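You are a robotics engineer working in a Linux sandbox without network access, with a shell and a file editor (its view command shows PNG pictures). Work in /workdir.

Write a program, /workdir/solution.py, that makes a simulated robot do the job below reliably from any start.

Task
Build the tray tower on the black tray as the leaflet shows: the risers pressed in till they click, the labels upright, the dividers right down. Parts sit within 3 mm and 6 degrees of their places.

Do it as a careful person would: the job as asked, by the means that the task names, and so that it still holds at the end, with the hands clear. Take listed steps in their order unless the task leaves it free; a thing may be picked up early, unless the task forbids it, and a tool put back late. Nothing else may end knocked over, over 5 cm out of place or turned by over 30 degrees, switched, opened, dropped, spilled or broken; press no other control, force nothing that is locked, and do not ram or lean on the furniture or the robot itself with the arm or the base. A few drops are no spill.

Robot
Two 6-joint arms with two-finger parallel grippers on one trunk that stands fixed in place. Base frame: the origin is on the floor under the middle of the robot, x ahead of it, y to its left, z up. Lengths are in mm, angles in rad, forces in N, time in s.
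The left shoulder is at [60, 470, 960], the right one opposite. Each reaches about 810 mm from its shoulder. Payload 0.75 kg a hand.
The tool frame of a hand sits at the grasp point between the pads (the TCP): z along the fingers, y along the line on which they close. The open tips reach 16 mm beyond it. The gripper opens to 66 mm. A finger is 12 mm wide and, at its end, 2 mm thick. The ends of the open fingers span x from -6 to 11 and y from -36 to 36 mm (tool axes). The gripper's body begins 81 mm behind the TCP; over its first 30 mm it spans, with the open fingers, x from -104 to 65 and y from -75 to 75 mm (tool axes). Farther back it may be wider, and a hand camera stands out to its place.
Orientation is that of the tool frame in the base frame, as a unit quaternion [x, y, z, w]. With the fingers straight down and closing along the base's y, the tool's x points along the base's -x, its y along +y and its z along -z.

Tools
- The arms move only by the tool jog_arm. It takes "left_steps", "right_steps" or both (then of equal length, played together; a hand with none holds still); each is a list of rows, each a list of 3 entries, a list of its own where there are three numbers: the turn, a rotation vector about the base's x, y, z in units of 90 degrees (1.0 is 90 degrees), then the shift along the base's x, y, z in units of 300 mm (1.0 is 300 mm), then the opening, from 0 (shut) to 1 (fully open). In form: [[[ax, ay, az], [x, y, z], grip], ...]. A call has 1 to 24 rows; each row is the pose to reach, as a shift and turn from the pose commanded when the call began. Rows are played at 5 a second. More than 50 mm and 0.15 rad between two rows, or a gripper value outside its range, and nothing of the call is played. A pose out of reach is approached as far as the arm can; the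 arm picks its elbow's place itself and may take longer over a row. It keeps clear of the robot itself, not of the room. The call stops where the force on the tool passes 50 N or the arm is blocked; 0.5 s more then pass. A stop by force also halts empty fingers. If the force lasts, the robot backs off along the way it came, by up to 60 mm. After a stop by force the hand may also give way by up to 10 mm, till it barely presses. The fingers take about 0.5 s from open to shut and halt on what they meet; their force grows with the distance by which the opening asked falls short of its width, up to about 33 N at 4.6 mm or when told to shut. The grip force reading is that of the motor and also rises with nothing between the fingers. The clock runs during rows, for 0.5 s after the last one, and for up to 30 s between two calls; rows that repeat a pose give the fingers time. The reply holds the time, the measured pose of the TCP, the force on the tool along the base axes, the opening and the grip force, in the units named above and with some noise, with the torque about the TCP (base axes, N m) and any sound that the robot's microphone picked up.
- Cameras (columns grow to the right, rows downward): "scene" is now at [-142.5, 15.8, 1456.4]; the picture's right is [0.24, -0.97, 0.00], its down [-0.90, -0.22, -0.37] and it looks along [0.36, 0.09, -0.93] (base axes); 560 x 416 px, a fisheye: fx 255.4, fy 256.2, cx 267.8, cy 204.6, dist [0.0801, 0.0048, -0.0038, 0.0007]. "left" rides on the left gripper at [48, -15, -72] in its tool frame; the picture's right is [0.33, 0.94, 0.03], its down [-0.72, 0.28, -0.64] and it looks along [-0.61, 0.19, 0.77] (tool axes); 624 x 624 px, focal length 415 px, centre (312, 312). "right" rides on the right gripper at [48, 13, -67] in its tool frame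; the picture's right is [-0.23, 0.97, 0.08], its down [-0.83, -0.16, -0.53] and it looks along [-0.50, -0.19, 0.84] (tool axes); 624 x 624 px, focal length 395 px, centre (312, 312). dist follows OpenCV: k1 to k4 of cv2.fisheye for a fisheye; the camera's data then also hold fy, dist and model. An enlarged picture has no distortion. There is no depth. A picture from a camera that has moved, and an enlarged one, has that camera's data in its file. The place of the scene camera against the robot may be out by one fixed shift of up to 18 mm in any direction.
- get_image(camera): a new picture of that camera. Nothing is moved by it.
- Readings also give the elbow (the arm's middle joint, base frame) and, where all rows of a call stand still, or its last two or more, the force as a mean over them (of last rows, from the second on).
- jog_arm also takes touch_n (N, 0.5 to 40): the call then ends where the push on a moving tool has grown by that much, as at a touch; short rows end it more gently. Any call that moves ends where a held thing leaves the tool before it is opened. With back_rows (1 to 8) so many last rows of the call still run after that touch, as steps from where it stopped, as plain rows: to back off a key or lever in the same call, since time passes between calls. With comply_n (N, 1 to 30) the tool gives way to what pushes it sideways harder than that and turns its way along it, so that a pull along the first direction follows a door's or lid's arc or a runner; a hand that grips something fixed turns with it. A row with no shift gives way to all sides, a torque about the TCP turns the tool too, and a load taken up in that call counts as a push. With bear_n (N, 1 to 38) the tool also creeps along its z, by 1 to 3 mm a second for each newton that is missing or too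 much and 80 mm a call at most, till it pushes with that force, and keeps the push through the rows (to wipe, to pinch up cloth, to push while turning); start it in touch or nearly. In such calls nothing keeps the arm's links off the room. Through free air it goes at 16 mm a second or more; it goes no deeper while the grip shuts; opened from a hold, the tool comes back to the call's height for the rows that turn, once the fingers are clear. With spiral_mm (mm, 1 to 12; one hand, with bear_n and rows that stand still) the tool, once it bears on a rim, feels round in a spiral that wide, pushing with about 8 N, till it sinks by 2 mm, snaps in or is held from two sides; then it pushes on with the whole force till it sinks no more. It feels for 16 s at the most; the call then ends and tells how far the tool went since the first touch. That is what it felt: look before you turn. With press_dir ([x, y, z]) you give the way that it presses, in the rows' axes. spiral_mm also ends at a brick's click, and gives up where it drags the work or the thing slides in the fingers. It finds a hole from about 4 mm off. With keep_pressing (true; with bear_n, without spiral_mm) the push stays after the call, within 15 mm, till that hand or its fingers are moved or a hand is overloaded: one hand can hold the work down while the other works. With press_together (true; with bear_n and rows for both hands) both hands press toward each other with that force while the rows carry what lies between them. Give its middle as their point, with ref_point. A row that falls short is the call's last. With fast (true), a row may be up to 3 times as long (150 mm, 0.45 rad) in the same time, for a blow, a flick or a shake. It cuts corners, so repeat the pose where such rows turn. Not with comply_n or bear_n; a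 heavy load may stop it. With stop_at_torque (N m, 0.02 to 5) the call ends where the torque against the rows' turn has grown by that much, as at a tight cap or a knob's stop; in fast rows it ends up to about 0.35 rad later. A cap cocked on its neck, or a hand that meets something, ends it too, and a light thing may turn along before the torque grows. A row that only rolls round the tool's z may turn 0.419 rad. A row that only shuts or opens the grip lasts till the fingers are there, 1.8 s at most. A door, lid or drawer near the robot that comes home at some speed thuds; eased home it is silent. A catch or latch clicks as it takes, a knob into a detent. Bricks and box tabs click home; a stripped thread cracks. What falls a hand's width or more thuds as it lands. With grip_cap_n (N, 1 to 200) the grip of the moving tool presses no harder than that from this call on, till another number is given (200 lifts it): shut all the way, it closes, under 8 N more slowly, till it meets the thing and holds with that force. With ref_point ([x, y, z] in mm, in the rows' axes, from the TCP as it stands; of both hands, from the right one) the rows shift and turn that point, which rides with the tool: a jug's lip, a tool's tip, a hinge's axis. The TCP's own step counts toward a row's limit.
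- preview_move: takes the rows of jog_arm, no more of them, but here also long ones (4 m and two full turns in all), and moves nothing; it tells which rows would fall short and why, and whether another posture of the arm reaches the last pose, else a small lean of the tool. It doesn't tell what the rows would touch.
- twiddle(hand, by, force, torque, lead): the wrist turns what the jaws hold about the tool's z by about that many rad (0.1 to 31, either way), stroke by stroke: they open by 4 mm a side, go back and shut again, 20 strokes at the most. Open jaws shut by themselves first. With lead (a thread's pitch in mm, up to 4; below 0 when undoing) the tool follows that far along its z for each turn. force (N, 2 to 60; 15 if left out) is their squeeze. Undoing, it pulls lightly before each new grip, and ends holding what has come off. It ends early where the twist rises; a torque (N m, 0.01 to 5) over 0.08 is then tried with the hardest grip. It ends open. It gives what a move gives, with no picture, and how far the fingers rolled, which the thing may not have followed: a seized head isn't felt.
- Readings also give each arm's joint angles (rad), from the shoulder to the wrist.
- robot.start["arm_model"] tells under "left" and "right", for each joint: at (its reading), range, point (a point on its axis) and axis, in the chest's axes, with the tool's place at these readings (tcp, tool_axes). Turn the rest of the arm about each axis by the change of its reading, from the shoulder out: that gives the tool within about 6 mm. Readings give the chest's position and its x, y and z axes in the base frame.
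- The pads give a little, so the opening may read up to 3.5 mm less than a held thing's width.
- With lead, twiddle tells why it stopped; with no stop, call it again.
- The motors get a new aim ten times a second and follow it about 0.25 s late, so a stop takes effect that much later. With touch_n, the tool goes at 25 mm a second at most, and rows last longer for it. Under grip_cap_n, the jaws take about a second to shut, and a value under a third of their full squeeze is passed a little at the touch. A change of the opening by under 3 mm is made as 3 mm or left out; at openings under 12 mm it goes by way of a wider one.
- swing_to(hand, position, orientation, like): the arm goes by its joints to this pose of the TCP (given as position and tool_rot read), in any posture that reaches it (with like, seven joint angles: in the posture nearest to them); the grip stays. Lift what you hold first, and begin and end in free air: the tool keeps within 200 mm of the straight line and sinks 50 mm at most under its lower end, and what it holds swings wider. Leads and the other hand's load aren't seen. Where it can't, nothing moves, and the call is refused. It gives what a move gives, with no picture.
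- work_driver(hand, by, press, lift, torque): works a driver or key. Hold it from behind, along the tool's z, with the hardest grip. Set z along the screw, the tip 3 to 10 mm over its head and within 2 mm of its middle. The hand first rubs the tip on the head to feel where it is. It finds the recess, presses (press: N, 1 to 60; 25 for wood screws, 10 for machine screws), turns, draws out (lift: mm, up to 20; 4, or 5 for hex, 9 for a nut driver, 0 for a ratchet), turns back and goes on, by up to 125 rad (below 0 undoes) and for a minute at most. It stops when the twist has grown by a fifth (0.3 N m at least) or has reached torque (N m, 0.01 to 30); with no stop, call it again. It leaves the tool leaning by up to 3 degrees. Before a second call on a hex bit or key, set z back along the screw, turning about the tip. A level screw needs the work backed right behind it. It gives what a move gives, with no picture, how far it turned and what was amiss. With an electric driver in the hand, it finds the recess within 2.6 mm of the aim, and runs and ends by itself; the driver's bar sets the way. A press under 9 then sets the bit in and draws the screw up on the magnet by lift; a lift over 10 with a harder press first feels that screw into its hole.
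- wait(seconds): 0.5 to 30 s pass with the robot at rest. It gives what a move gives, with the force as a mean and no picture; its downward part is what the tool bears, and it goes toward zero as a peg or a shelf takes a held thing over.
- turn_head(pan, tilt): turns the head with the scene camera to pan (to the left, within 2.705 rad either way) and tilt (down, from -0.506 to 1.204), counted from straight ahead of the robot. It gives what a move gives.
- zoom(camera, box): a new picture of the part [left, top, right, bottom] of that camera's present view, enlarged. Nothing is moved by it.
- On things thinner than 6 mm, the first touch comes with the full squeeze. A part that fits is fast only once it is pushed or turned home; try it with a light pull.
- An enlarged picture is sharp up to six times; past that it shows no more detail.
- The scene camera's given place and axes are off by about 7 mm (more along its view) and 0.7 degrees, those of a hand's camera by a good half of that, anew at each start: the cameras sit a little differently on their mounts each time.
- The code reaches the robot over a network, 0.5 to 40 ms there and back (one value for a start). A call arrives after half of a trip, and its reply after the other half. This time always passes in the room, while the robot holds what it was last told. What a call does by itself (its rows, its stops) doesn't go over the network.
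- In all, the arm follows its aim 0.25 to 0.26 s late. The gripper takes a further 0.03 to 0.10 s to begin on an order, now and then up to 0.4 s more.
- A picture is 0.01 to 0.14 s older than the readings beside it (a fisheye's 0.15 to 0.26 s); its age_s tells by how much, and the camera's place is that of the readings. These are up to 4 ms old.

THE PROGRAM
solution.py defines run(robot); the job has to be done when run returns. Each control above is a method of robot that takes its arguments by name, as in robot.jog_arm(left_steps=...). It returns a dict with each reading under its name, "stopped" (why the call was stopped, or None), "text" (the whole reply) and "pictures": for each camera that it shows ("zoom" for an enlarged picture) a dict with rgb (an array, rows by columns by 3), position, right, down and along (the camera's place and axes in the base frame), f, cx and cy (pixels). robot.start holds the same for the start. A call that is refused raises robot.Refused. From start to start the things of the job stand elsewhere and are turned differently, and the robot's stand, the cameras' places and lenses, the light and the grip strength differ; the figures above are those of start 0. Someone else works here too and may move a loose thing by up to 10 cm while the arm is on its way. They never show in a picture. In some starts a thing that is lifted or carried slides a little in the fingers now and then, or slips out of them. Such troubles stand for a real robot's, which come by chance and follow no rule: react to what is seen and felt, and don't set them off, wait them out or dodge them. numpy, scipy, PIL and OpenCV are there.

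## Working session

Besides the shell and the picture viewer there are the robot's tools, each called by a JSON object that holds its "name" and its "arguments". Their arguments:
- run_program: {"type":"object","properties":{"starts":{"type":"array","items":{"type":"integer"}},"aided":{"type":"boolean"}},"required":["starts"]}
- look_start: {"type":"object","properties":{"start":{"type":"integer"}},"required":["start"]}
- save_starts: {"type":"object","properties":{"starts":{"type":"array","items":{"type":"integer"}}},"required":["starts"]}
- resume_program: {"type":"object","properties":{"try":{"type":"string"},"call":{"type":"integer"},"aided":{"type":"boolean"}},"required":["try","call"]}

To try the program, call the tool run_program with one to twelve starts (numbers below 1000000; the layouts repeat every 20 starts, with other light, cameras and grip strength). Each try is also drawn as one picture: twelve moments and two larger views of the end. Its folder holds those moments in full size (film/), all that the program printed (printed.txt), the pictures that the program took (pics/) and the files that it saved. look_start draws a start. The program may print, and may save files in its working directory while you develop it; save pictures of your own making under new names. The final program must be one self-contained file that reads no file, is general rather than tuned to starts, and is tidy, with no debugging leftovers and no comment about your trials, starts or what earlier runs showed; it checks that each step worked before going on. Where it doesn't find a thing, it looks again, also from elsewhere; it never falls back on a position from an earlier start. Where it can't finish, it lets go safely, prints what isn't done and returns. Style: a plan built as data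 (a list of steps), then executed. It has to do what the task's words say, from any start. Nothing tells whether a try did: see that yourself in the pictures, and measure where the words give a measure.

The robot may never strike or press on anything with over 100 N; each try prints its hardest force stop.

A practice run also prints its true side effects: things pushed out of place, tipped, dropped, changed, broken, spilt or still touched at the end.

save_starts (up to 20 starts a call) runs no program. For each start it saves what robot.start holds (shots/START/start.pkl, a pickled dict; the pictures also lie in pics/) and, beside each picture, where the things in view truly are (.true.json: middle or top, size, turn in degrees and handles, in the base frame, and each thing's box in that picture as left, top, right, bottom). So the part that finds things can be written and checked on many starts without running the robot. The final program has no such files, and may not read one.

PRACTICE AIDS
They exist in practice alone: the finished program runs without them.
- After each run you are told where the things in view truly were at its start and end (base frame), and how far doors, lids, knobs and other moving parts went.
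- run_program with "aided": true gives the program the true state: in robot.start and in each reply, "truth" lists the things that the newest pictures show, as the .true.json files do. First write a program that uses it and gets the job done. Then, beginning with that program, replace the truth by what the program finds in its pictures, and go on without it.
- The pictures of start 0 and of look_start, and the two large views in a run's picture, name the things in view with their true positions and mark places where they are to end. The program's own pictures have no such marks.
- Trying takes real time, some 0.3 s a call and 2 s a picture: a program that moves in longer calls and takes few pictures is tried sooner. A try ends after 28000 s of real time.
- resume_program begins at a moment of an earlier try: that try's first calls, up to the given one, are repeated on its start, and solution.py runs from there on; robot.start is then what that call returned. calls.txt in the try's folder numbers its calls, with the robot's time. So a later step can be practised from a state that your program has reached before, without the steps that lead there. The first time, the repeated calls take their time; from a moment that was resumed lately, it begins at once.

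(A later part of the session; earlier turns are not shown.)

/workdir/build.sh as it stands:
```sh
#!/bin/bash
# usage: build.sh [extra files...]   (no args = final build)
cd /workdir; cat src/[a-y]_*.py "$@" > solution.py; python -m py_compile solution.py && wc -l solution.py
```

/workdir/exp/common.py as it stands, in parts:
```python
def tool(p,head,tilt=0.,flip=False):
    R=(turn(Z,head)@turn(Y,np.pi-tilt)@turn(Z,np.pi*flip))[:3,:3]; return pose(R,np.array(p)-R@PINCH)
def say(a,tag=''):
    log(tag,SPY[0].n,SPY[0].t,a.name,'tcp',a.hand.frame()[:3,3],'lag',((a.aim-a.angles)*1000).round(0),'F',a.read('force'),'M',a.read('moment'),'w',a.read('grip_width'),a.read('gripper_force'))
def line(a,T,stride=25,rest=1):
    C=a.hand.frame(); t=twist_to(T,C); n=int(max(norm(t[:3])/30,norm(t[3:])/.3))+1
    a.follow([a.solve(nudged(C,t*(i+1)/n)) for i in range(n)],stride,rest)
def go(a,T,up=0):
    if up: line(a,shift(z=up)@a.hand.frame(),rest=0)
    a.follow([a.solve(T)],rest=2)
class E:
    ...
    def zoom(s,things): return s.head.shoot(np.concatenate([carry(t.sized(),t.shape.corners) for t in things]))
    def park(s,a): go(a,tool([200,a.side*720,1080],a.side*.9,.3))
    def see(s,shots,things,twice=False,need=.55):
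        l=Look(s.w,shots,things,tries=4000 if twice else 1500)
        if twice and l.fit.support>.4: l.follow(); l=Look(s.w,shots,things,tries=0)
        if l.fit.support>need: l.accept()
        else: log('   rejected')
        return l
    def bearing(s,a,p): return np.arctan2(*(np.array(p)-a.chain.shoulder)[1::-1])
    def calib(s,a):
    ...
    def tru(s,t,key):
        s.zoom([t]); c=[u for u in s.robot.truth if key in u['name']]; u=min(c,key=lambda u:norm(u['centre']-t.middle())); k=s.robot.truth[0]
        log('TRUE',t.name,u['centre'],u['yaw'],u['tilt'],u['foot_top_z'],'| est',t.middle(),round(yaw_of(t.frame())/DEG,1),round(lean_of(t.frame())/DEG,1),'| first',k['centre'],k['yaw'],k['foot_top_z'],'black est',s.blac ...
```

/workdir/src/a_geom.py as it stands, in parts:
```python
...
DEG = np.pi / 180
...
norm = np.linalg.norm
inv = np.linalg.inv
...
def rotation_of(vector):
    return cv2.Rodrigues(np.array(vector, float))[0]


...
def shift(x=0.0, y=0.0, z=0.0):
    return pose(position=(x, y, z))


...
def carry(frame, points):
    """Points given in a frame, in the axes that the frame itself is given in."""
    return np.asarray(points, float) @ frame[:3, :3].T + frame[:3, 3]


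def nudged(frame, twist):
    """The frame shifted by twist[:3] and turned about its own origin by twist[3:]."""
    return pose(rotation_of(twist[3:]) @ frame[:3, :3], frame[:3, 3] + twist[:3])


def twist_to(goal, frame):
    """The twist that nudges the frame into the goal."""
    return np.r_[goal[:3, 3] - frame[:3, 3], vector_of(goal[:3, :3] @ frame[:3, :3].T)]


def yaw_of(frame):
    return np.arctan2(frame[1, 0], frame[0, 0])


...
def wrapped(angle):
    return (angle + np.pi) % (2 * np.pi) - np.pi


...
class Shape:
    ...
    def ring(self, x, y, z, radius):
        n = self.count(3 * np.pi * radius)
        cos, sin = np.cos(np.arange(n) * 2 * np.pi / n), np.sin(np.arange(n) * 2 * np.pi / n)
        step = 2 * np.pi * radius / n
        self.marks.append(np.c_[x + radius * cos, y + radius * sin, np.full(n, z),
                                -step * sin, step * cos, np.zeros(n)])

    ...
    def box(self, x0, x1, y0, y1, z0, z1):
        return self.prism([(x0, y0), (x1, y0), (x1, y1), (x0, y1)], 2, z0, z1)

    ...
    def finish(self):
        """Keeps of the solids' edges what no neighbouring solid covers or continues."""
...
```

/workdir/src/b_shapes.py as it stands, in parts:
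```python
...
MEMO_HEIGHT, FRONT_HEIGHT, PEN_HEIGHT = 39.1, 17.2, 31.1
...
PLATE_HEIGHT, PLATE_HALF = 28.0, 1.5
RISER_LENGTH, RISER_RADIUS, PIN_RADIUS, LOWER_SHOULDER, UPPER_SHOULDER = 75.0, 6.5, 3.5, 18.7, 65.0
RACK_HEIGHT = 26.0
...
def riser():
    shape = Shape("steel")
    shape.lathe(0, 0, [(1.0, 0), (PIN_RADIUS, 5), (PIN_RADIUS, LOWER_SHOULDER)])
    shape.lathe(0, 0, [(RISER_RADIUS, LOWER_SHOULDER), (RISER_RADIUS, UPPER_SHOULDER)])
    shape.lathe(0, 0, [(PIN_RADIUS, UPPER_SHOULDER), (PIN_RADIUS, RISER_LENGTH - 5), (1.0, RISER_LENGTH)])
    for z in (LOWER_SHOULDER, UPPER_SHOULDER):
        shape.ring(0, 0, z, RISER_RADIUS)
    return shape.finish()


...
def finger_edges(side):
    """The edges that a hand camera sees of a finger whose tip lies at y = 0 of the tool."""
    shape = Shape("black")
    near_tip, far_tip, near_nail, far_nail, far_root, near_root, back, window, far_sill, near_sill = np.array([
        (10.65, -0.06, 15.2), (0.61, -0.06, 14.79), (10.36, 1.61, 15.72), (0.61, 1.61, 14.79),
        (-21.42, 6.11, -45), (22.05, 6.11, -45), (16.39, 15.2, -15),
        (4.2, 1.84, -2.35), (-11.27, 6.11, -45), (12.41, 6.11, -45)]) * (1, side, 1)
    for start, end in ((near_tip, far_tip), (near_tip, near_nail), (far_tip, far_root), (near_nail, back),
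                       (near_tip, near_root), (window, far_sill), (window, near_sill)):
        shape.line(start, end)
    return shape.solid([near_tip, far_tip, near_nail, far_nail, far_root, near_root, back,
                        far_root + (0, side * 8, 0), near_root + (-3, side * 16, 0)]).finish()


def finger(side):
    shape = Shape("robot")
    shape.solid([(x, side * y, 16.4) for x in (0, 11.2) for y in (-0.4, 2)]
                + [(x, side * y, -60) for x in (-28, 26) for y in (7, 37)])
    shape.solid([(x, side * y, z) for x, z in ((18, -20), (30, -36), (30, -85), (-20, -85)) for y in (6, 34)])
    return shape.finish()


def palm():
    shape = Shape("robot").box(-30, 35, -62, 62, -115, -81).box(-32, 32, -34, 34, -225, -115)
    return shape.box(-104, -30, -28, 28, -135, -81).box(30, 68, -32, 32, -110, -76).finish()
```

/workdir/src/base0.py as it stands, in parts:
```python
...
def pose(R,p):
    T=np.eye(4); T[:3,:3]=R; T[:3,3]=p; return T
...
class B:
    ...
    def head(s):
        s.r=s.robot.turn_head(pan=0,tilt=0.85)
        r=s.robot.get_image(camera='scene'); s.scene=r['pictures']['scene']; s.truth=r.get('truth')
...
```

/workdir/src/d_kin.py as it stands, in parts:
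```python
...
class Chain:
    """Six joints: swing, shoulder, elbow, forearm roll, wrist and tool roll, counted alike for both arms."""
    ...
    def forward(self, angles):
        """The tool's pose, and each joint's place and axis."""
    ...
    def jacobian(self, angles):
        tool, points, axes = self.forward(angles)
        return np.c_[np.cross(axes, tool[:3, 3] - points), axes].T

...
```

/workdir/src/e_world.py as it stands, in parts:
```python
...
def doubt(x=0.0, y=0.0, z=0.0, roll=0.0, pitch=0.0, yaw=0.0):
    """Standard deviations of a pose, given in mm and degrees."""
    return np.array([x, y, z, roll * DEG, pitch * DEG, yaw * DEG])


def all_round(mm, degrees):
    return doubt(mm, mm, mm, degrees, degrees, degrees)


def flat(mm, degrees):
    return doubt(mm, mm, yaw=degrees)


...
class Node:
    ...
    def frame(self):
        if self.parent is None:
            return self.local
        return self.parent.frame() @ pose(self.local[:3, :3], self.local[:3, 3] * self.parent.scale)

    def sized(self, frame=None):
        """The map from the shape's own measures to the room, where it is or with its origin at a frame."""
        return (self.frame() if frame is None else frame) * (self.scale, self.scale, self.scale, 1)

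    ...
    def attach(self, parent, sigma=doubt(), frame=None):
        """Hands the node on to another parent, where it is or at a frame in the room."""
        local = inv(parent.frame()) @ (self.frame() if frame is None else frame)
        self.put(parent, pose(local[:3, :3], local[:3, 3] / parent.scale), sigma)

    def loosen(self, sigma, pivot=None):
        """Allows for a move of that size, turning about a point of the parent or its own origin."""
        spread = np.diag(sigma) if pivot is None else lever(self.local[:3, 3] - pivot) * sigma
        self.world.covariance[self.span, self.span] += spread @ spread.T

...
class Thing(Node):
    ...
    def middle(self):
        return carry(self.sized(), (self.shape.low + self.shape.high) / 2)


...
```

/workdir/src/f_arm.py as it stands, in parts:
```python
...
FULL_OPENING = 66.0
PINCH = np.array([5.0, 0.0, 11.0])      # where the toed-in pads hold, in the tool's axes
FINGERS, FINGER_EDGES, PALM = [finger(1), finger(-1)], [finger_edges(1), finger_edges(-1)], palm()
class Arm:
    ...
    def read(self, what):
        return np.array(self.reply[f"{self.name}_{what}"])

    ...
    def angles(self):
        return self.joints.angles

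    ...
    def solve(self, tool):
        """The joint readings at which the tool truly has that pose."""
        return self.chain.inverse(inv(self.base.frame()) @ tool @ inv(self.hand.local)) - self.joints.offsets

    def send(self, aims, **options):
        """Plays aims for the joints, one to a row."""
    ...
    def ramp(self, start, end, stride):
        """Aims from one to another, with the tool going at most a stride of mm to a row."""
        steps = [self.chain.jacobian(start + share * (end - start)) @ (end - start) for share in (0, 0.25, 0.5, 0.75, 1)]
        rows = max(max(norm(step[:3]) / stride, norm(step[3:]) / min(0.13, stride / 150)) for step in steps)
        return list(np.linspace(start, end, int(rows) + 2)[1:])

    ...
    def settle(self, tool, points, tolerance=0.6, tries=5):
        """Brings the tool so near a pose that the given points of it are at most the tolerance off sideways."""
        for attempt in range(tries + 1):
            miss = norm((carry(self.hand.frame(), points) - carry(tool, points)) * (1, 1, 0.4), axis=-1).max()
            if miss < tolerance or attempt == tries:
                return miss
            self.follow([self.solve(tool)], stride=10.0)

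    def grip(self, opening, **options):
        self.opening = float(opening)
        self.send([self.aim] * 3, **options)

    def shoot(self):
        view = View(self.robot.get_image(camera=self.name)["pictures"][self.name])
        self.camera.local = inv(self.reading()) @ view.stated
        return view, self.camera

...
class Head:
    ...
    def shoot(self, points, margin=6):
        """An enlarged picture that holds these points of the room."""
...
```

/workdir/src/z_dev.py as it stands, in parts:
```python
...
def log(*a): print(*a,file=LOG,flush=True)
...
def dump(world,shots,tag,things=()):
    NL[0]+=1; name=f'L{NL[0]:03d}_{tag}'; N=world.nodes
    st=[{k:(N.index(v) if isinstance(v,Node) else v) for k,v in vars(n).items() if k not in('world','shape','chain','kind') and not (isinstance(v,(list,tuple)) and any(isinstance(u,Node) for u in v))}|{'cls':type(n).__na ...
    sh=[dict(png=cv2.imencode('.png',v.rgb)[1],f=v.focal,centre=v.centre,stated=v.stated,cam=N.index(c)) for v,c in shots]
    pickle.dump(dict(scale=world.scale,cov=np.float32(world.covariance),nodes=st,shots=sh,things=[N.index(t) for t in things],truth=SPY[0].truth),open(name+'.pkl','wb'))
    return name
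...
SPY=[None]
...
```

View /workdir/tmp/b.png

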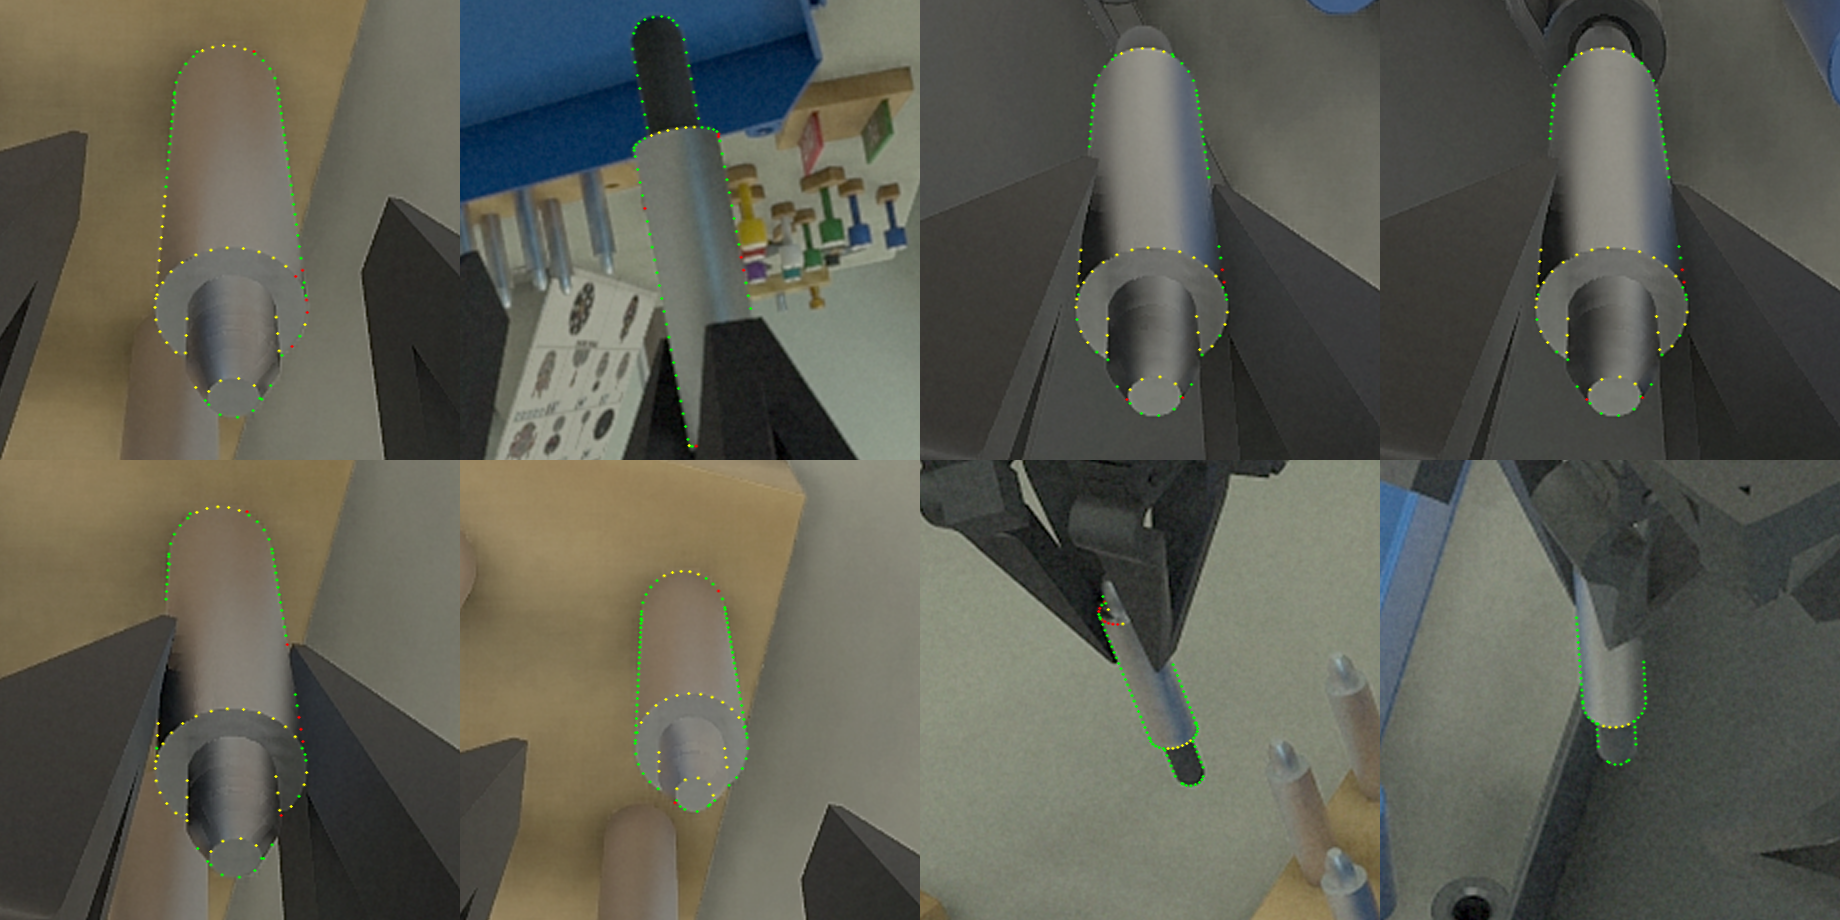

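```bash
cd /workdir; python - <<'E'
import re
s=open('src/b_shapes.py').read()
s=s.replace("RISER_LENGTH, RISER_RADIUS, PIN_RADIUS, LOWER_SHOULDER, UPPER_SHOULDER = 75.0, 6.5, 3.5, 18.7, 65.0","RISER_LENGTH, RISER_RADIUS, PIN_RADIUS, LOWER_SHOULDER, UPPER_SHOULDER = 74.7, 6.55, 3.8, 17.9, 63.7")
s=s.replace("[(1.0, 0), (PIN_RADIUS, 5), (PIN_RADIUS, LOWER_SHOULDER)]","[(2.9, 0), (3.97, 1.8), (3.97, LOWER_SHOULDER)]")
s=s.replace("(PIN_RADIUS, RISER_LENGTH - 5), (1.0, RISER_LENGTH)","(PIN_RADIUS, 70.6), (2.0, RISER_LENGTH)")
s=s.replace("""    for z in (LOWER_SHOULDER, UPPER_SHOULDER):
        shape.ring(0, 0, z, RISER_RADIUS)
""","""    for z, radius in ((0, 2.9), (LOWER_SHOULDER, RISER_RADIUS), (UPPER_SHOULDER, RISER_RADIUS), (RISER_LENGTH, 2.0)):
        shape.ring(0, 0, z, radius)
""")
s=s.replace("""        (10.65, -0.06, 15.2), (0.61, -0.06, 14.79), (10.36, 1.61, 15.72), (0.61, 1.61, 14.79),
        (-21.42, 6.11, -45), (22.05, 6.11, -45), (16.39, 15.2, -15),
        (4.2, 1.84, -2.35), (-11.27, 6.11, -45), (12.41, 6.11, -45)])""","""        (7.95, -0.06, 15.79), (-2.09, -0.06, 15.34), (7.66, 1.61, 16.31), (-2.09, 1.61, 15.34),
        (-23.88, 6.11, -44.54), (19.59, 6.11, -44.37), (13.81, 15.2, -14.39),
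        (1.57, 1.84, -1.79), (-13.73, 6.11, -44.5), (9.95, 6.11, -44.41)])""")
s=s.replace("for x in (0, 11.2) for y","for x in (-2.6, 8.5) for y").replace("for x in (-28, 26) for y","for x in (-30, 24) for y").replace("((18, -20), (30, -36), (30, -85), (-20, -85))","((16, -20), (28, -36), (28, -85), (-36, -85), (-30, -60))")
s=s.replace("""box(-30, 35, -62, 62, -115, -81).box(-32, 32, -34, 34, -225, -115)
    return shape.box(-104, -30, -28, 28, -135, -81).box(30, 68, -32, 32, -110, -76).finish()""","""box(-45, 28, -64, 64, -115, -81).box(-32, 32, -34, 34, -225, -115)
    return shape.box(-104, -45, -28, 28, -135, -81).box(28, 70, -32, 32, -100, -68).finish()""")
open('src/b_shapes.py','w').write(s)
s=open('src/f_arm.py').read()
s=s.replace("np.array([5.0, 0.0, 11.0])","np.array([2.5, 0.0, 11.0])")
open('src/f_arm.py','w').write(s)
s=open('src/z_dev.py').read()
s+='''
MOV=[]
_send=Arm.send
def _s(self,aims,**k):
    q0,a0=self.angles.copy(),self.aim.copy(); _send(self,aims,**k)
    MOV.append(dict(n=SPY[0].n,h=self.name,q0=q0,a0=a0,a1=aims[-1],q1=self.angles.copy(),rows=len(aims),F=self.read('force'),M=self.read('moment'),qr=self.read('joint angles')[Chain.MOVING]*self.chain.signs)); pickle.dump(MOV,open('moves.pkl','wb'))
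Arm.send=_s
'''
open('src/z_dev.py','w').write(s)
E
cat > exp/e4.py <<'E'
def press(a,forces,off):
    base=a.angles+np.sign(a.solve(shift(z=-5)@a.hand.frame())-a.angles)*a.STICTION*[0,1,1,0,1,0]
    for F in forces:
        t=base+a.chain.jacobian(a.angles).T@np.array([0,0,-F,0,0,0])/a.STIFFNESS
        a.send(a.ramp(a.aim,t,5)+[t]*2); say(a,f'press {F}'); log('    off',off())
        if 'heard' in a.reply['text'] or a.reply['stopped']: break
    a.send(a.ramp(a.aim,a.angles,8)); say(a,'eased')
def run(robot):
    e=E(robot); w=e.w; a=e.L; R=e.R; zt=e.table.frame()[2,3]
    e.calib(e.R); e.park(e.R); e.calib(a)
    r=min(e.risers,key=lambda r:norm(r.middle()-a.chain.shoulder))
    b=e.bearing(a,r.middle()); G=lambda: tool(carry(r.sized(),[0,0,56]),b,.6)
    a.opening=32; go(a,shift(z=70)@G(),30); e.see([a.shoot()],e.risers,need=.3)
    line(a,shift(z=35)@G()); e.see([a.shoot(),e.zoom([r])],[r],need=.3)
    line(a,G(),10); log('settle',a.settle(G(),[PINCH]))
    a.grip(0); say(a,'gripped'); r.attach(a.hand); r.loosen(doubt(1,1,1,2,2),PINCH); e.see([a.shoot()],[r],need=.3)
    line(a,shift(z=30)@a.hand.frame(),6); line(a,shift(z=70)@a.hand.frame()); r.loosen(doubt(1,1,1,2,2),PINCH); e.see([a.shoot(),e.zoom([r])],[r],need=.3); e.tru(r,'riser')
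    p=np.array([380,0,zt+130]); go(a,tool(p,-1.3,.6))
    H=lambda: tool(carry(r.sized(),[0,0,38]),1.3,.8)
    R.opening=30; go(R,H()@shift(z=-90)); R.grip(30)
    for d in (60,40,30,20,15,10,5,0):
        line(R,H()@shift(z=-d),10); log('approach',d,twist_to(H()@shift(z=-d),R.hand.frame())[:3])
        if d in(40,0): e.see([R.shoot(),e.head.shoot(p+np.array([[0,-260,200],[0,260,-40]]))],[r],need=.3)
    if R.settle(H(),[PINCH])<3:
        R.grip(0); say(R,'taken'); a.grip(30); line(a,a.hand.frame()@shift(z=-70)); r.attach(R.hand); e.park(a); a=R; sy=-1; tilt=.8
    else:
        line(R,H()@shift(z=-90)); e.park(R); sy=1; tilt=.6
    r.loosen(doubt(2,1,2,3,3),PINCH); e.see([a.shoot(),e.zoom([r])],[r],need=.3); e.tru(r,'riser')
    seat=lambda h: e.black.frame()@shift(*np.array([85.1,sy*94.55,MEMO_HEIGHT])*w.scale+[0,0,h])
    def goal(h):
        S=seat(h); T=tool(S[:3,3],e.bearing(a,S[:3,3]),tilt); F=T@r.local; T=pose(rotation_of(np.cross(F[:3,2],Z)))@T; T[:3,3]+=S[:3,3]-(T@r.local)[:3,3]; return T
    off=lambda: (inv(seat(0))@r.frame())[:3,3]
    go(a,goal(50)); e.see([a.shoot(),e.zoom([r,e.black])],[e.black,r]); line(a,goal(5),15)
    for i in range(2):
        log('settle',a.settle(goal(5),[r.local[:3,3]])); e.see([a.shoot(),e.zoom([r])],[e.black,r]); log('off',off())
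    for h in (0,-4,-8,-12,-16,-20,-24):
        a.send(a.ramp(a.aim,a.solve(goal(h))+np.sign(a.solve(goal(h))-a.solve(goal(h+20)))*a.STICTION*[0,1,1,0,1,0],4)); say(a,f'down {h}'); log('    off',off())
    e.tru(r,'riser'); a.send(a.ramp(a.aim,a.angles,8)); a.grip(26); r.attach(e.black,all_round(1.5,2)); e.black.loosen(flat(1,.5))
    line(a,shift(z=25)@a.hand.frame(),10); e.see([a.shoot(),e.zoom([r])],[e.black,r]); e.tru(r,'riser'); log('    off',off())
    top=carry(r.sized(),[0,0,UPPER_SHOULDER+8]); T=tool(top,e.bearing(a,top),tilt); T[:2,3]+=(T[:3,:3]@(PINCH-[7,0,14]))[:2]
    line(a,T,10); a.settle(T,[PINCH]); a.grip(0); say(a,'pin'); dump(w,[a.shoot(),e.zoom([r])],'pin')
    press(a,(6,12,18,24,30,36,42),lambda:a.hand.frame()[:3,3]-T[:3,3]); e.tru(r,'riser')
    press(a,(20,30,36,42,48),lambda:a.hand.frame()[:3,3]-T[:3,3]); dump(w,[a.shoot(),e.zoom([r])],'pin')
    a.grip(26); line(a,shift(z=60)@a.hand.frame()); e.tru(r,'riser'); e.park(a)
    for a,t in ((e.L,e.blue),(e.R,e.pen)):
        F=t.frame(); sy=np.sign(F[1,1])*a.side; hd=wrapped(yaw_of(F)+(np.pi if F[0,0]<0 else 0))
        G=lambda: tool(carry(t.sized(),[0,sy*86.65,11]),hd)
        a.opening=24; go(a,shift(z=130)@G()); line(a,shift(z=50)@G()); e.see([a.shoot()],[t]); line(a,G(),10); a.settle(G(),[PINCH],1); say(a,'at'); a.grip(0); say(a,'gripped')
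        t.attach(a.hand); L0=t.local
        for d in (15,15,30,40):
            line(a,shift(z=d)@a.hand.frame(),8,3); say(a,'lift'); t.loosen(doubt(1,1,1,5,4,2),PINCH); e.see([a.shoot(),e.zoom([t])],[t],twice=True); e.tru(t,'o tray' if t is e.blue else 'pen'); log('sag',twist_to(t.local,L0)/[1,1,1,DEG,DEG,DEG])
        T=a.hand.frame(); line(a,nudged(T,np.array([0,0,0,0,0,-.3*a.side]))); line(a,T); e.robot.wait(seconds=15)
        t.loosen(doubt(1,1,1,3,3,2),PINCH); e.see([a.shoot(),e.zoom([t])],[t],twice=True); log('sag',twist_to(t.local,L0)/[1,1,1,DEG,DEG,DEG])
        line(a,shift(z=20)@F@inv(t.local),15); line(a,shift(z=-2)@F@inv(t.local),8); a.grip(24); line(a,shift(z=100)@a.hand.frame()); t.attach(e.table,flat(3,2),F); e.park(a)
    a=e.L
    for h,t in ((0,0),(-1.57,0),(-1.57,1.2),(1.57,0)):
        T=tool([330,150,1000],h,t); go(a,T); dump(w,[e.head.shoot(np.r_[a.chain.forward(a.angles)[1][2:],[T[:3,3]]],20),e.head.shoot([T[:3,3],carry(T,[0,0,-200])],15)],'arm')
E
./build.sh src/z_dev.py exp/common.py exp/e4.py
```

```text
1050 solution.py
```

{"name": "run_program", "arguments": {"starts": [1,14], "aided": true}}

```text
start 1: the program ran to its end; ended at 297 s after 216 calls; force stops 2, the hardest at 54 N; side effects: none; picture: runs/011_start1/film.png
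truly, at the start (base frame, mm): memo tray middle [411.0, -52.0, 775.0], turned -104.0 degrees; memo tray middle [485.0, 182.0, 775.0], turned -100.0 degrees; pen tray middle [368.0, -285.0, 771.0], turned -103.0 degrees; label plate middle [423.0, 409.0, 775.0], turned 65.0 degrees; label plate middle [384.0, 427.0, 775.0], turned 65.0 degrees; long divider middle [382.0, -511.0, 775.0], turned -15.0 degrees; short divider middle [389.0, -486.0, 775.0], turned -15.0 degrees; short divider middle [402.0, -437.0, 775.0], turned -15.0 degrees; short divider middle [395.0, -461.0, 775.0], turned -15.0 degrees; tray riser middle [541.0, 358.0, 802.0], turned 8.0 degrees; tray riser middle [583.0, 349.0, 802.0], turned 149.0 degrees; tray riser middle [625.0, 340.0, 802.0], turned 2.0 degrees; tray riser middle [666.0, 331.0, 802.0], turned -6.0 degrees; tray riser middle [533.0, 319.0, 802.0], turned -95.0 degrees; tray riser middle [574.0, 310.0, 802.0], turned -7.0 degrees; tray riser middle [616.0, 300.0, 802.0], turned 41.0 degrees
truly, at the end (base frame, mm): memo tray middle [419.0, -44.0, 775.0], turned -98.0 degrees; memo tray middle [485.0, 181.0, 775.0], turned -100.0 degrees; pen tray middle [367.0, -285.0, 771.0], turned -102.0 degrees; label plate middle [423.0, 409.0, 775.0], turned 65.0 degrees; label plate middle [384.0, 427.0, 775.0], turned 65.0 degrees; long divider middle [382.0, -511.0, 775.0], turned -15.0 degrees; short divider middle [389.0, -486.0, 775.0], turned -15.0 degrees; short divider middle [402.0, -437.0, 775.0], turned -15.0 degrees; short divider middle [395.0, -461.0, 775.0], turned -15.0 degrees; tray riser middle [526.0, 44.0, 821.0], turned -20.0 degrees; tray riser middle [583.0, 349.0, 802.0], turned 149.0 degrees; tray riser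 middle [625.0, 340.0, 802.0], turned 2.0 degrees; tray riser middle [666.0, 331.0, 802.0], turned -6.0 degrees; tray riser middle [533.0, 319.0, 802.0], turned -93.0 degrees; tray riser middle [574.0, 310.0, 802.0], turned -7.0 degrees; tray riser middle [616.0, 300.0, 802.0], turned 41.0 degrees

start 14: the program ran to its end; ended at 299 s after 212 calls; force stops 1, the hardest at 55 N; side effects: none; picture: runs/011_start14/film.png
truly, at the start (base frame, mm): memo tray middle [447.0, 15.0, 775.0], turned -81.0 degrees; memo tray middle [507.0, 258.0, 775.0], turned -82.0 degrees; pen tray middle [484.0, -232.0, 771.0], turned -84.0 degrees; label plate middle [361.0, 456.0, 775.0], turned 118.0 degrees; label plate middle [397.0, 475.0, 775.0], turned 118.0 degrees; long divider middle [656.0, -377.0, 775.0], turned -174.0 degrees; short divider middle [660.0, -425.0, 775.0], turned 6.0 degrees; short divider middle [658.0, -401.0, 775.0], turned 6.0 degrees; short divider middle [653.0, -353.0, 775.0], turned -174.0 degrees; tray riser middle [478.0, 459.0, 800.0], turned 97.0 degrees; tray riser middle [518.0, 464.0, 800.0], turned 32.0 degrees; tray riser middle [558.0, 469.0, 800.0], turned -82.0 degrees; tray riser middle [598.0, 473.0, 800.0], turned -93.0 degrees; tray riser middle [483.0, 421.0, 800.0], turned 97.0 degrees; tray riser middle [523.0, 426.0, 800.0], turned 157.0 degrees; tray riser middle [563.0, 431.0, 800.0], turned -146.0 degrees
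truly, at the end (base frame, mm): memo tray middle [452.0, 22.0, 775.0], turned -77.0 degrees; memo tray middle [508.0, 257.0, 775.0], turned -83.0 degrees; pen tray middle [484.0, -232.0, 771.0], turned -84.0 degrees; label plate middle [361.0, 456.0, 775.0], turned 118.0 degrees; label plate middle [397.0, 475.0, 775.0], turned 118.0 degrees; long divider middle [656.0, -377.0, 775.0], turned -174.0 degrees; short divider middle [660.0, -425.0, 775.0], turned 6.0 degrees; short divider middle [658.0, -401.0, 775.0], turned 6.0 degrees; short divider middle [653.0, -353.0, 775.0], turned -174.0 degrees; tray riser middle [517.0, 135.0, 818.0], turned 64.0 degrees; tray riser middle [517.0, 464.0, 800.0], turned 32.0 degrees; tray riser middle [557.0, 469.0, 800.0], turned -82.0 degrees; tray riser middle [597.0, 474.0, 800.0], turned -93.0 degrees; tray riser middle [482.0, 421.0, 800.0], turned 97.0 degrees; tray riser middle [521.0, 426.0, 800.0], turned 157.0 degrees; tray riser middle [561.0, 431.0, 800.0], turned -146.0 degrees
```

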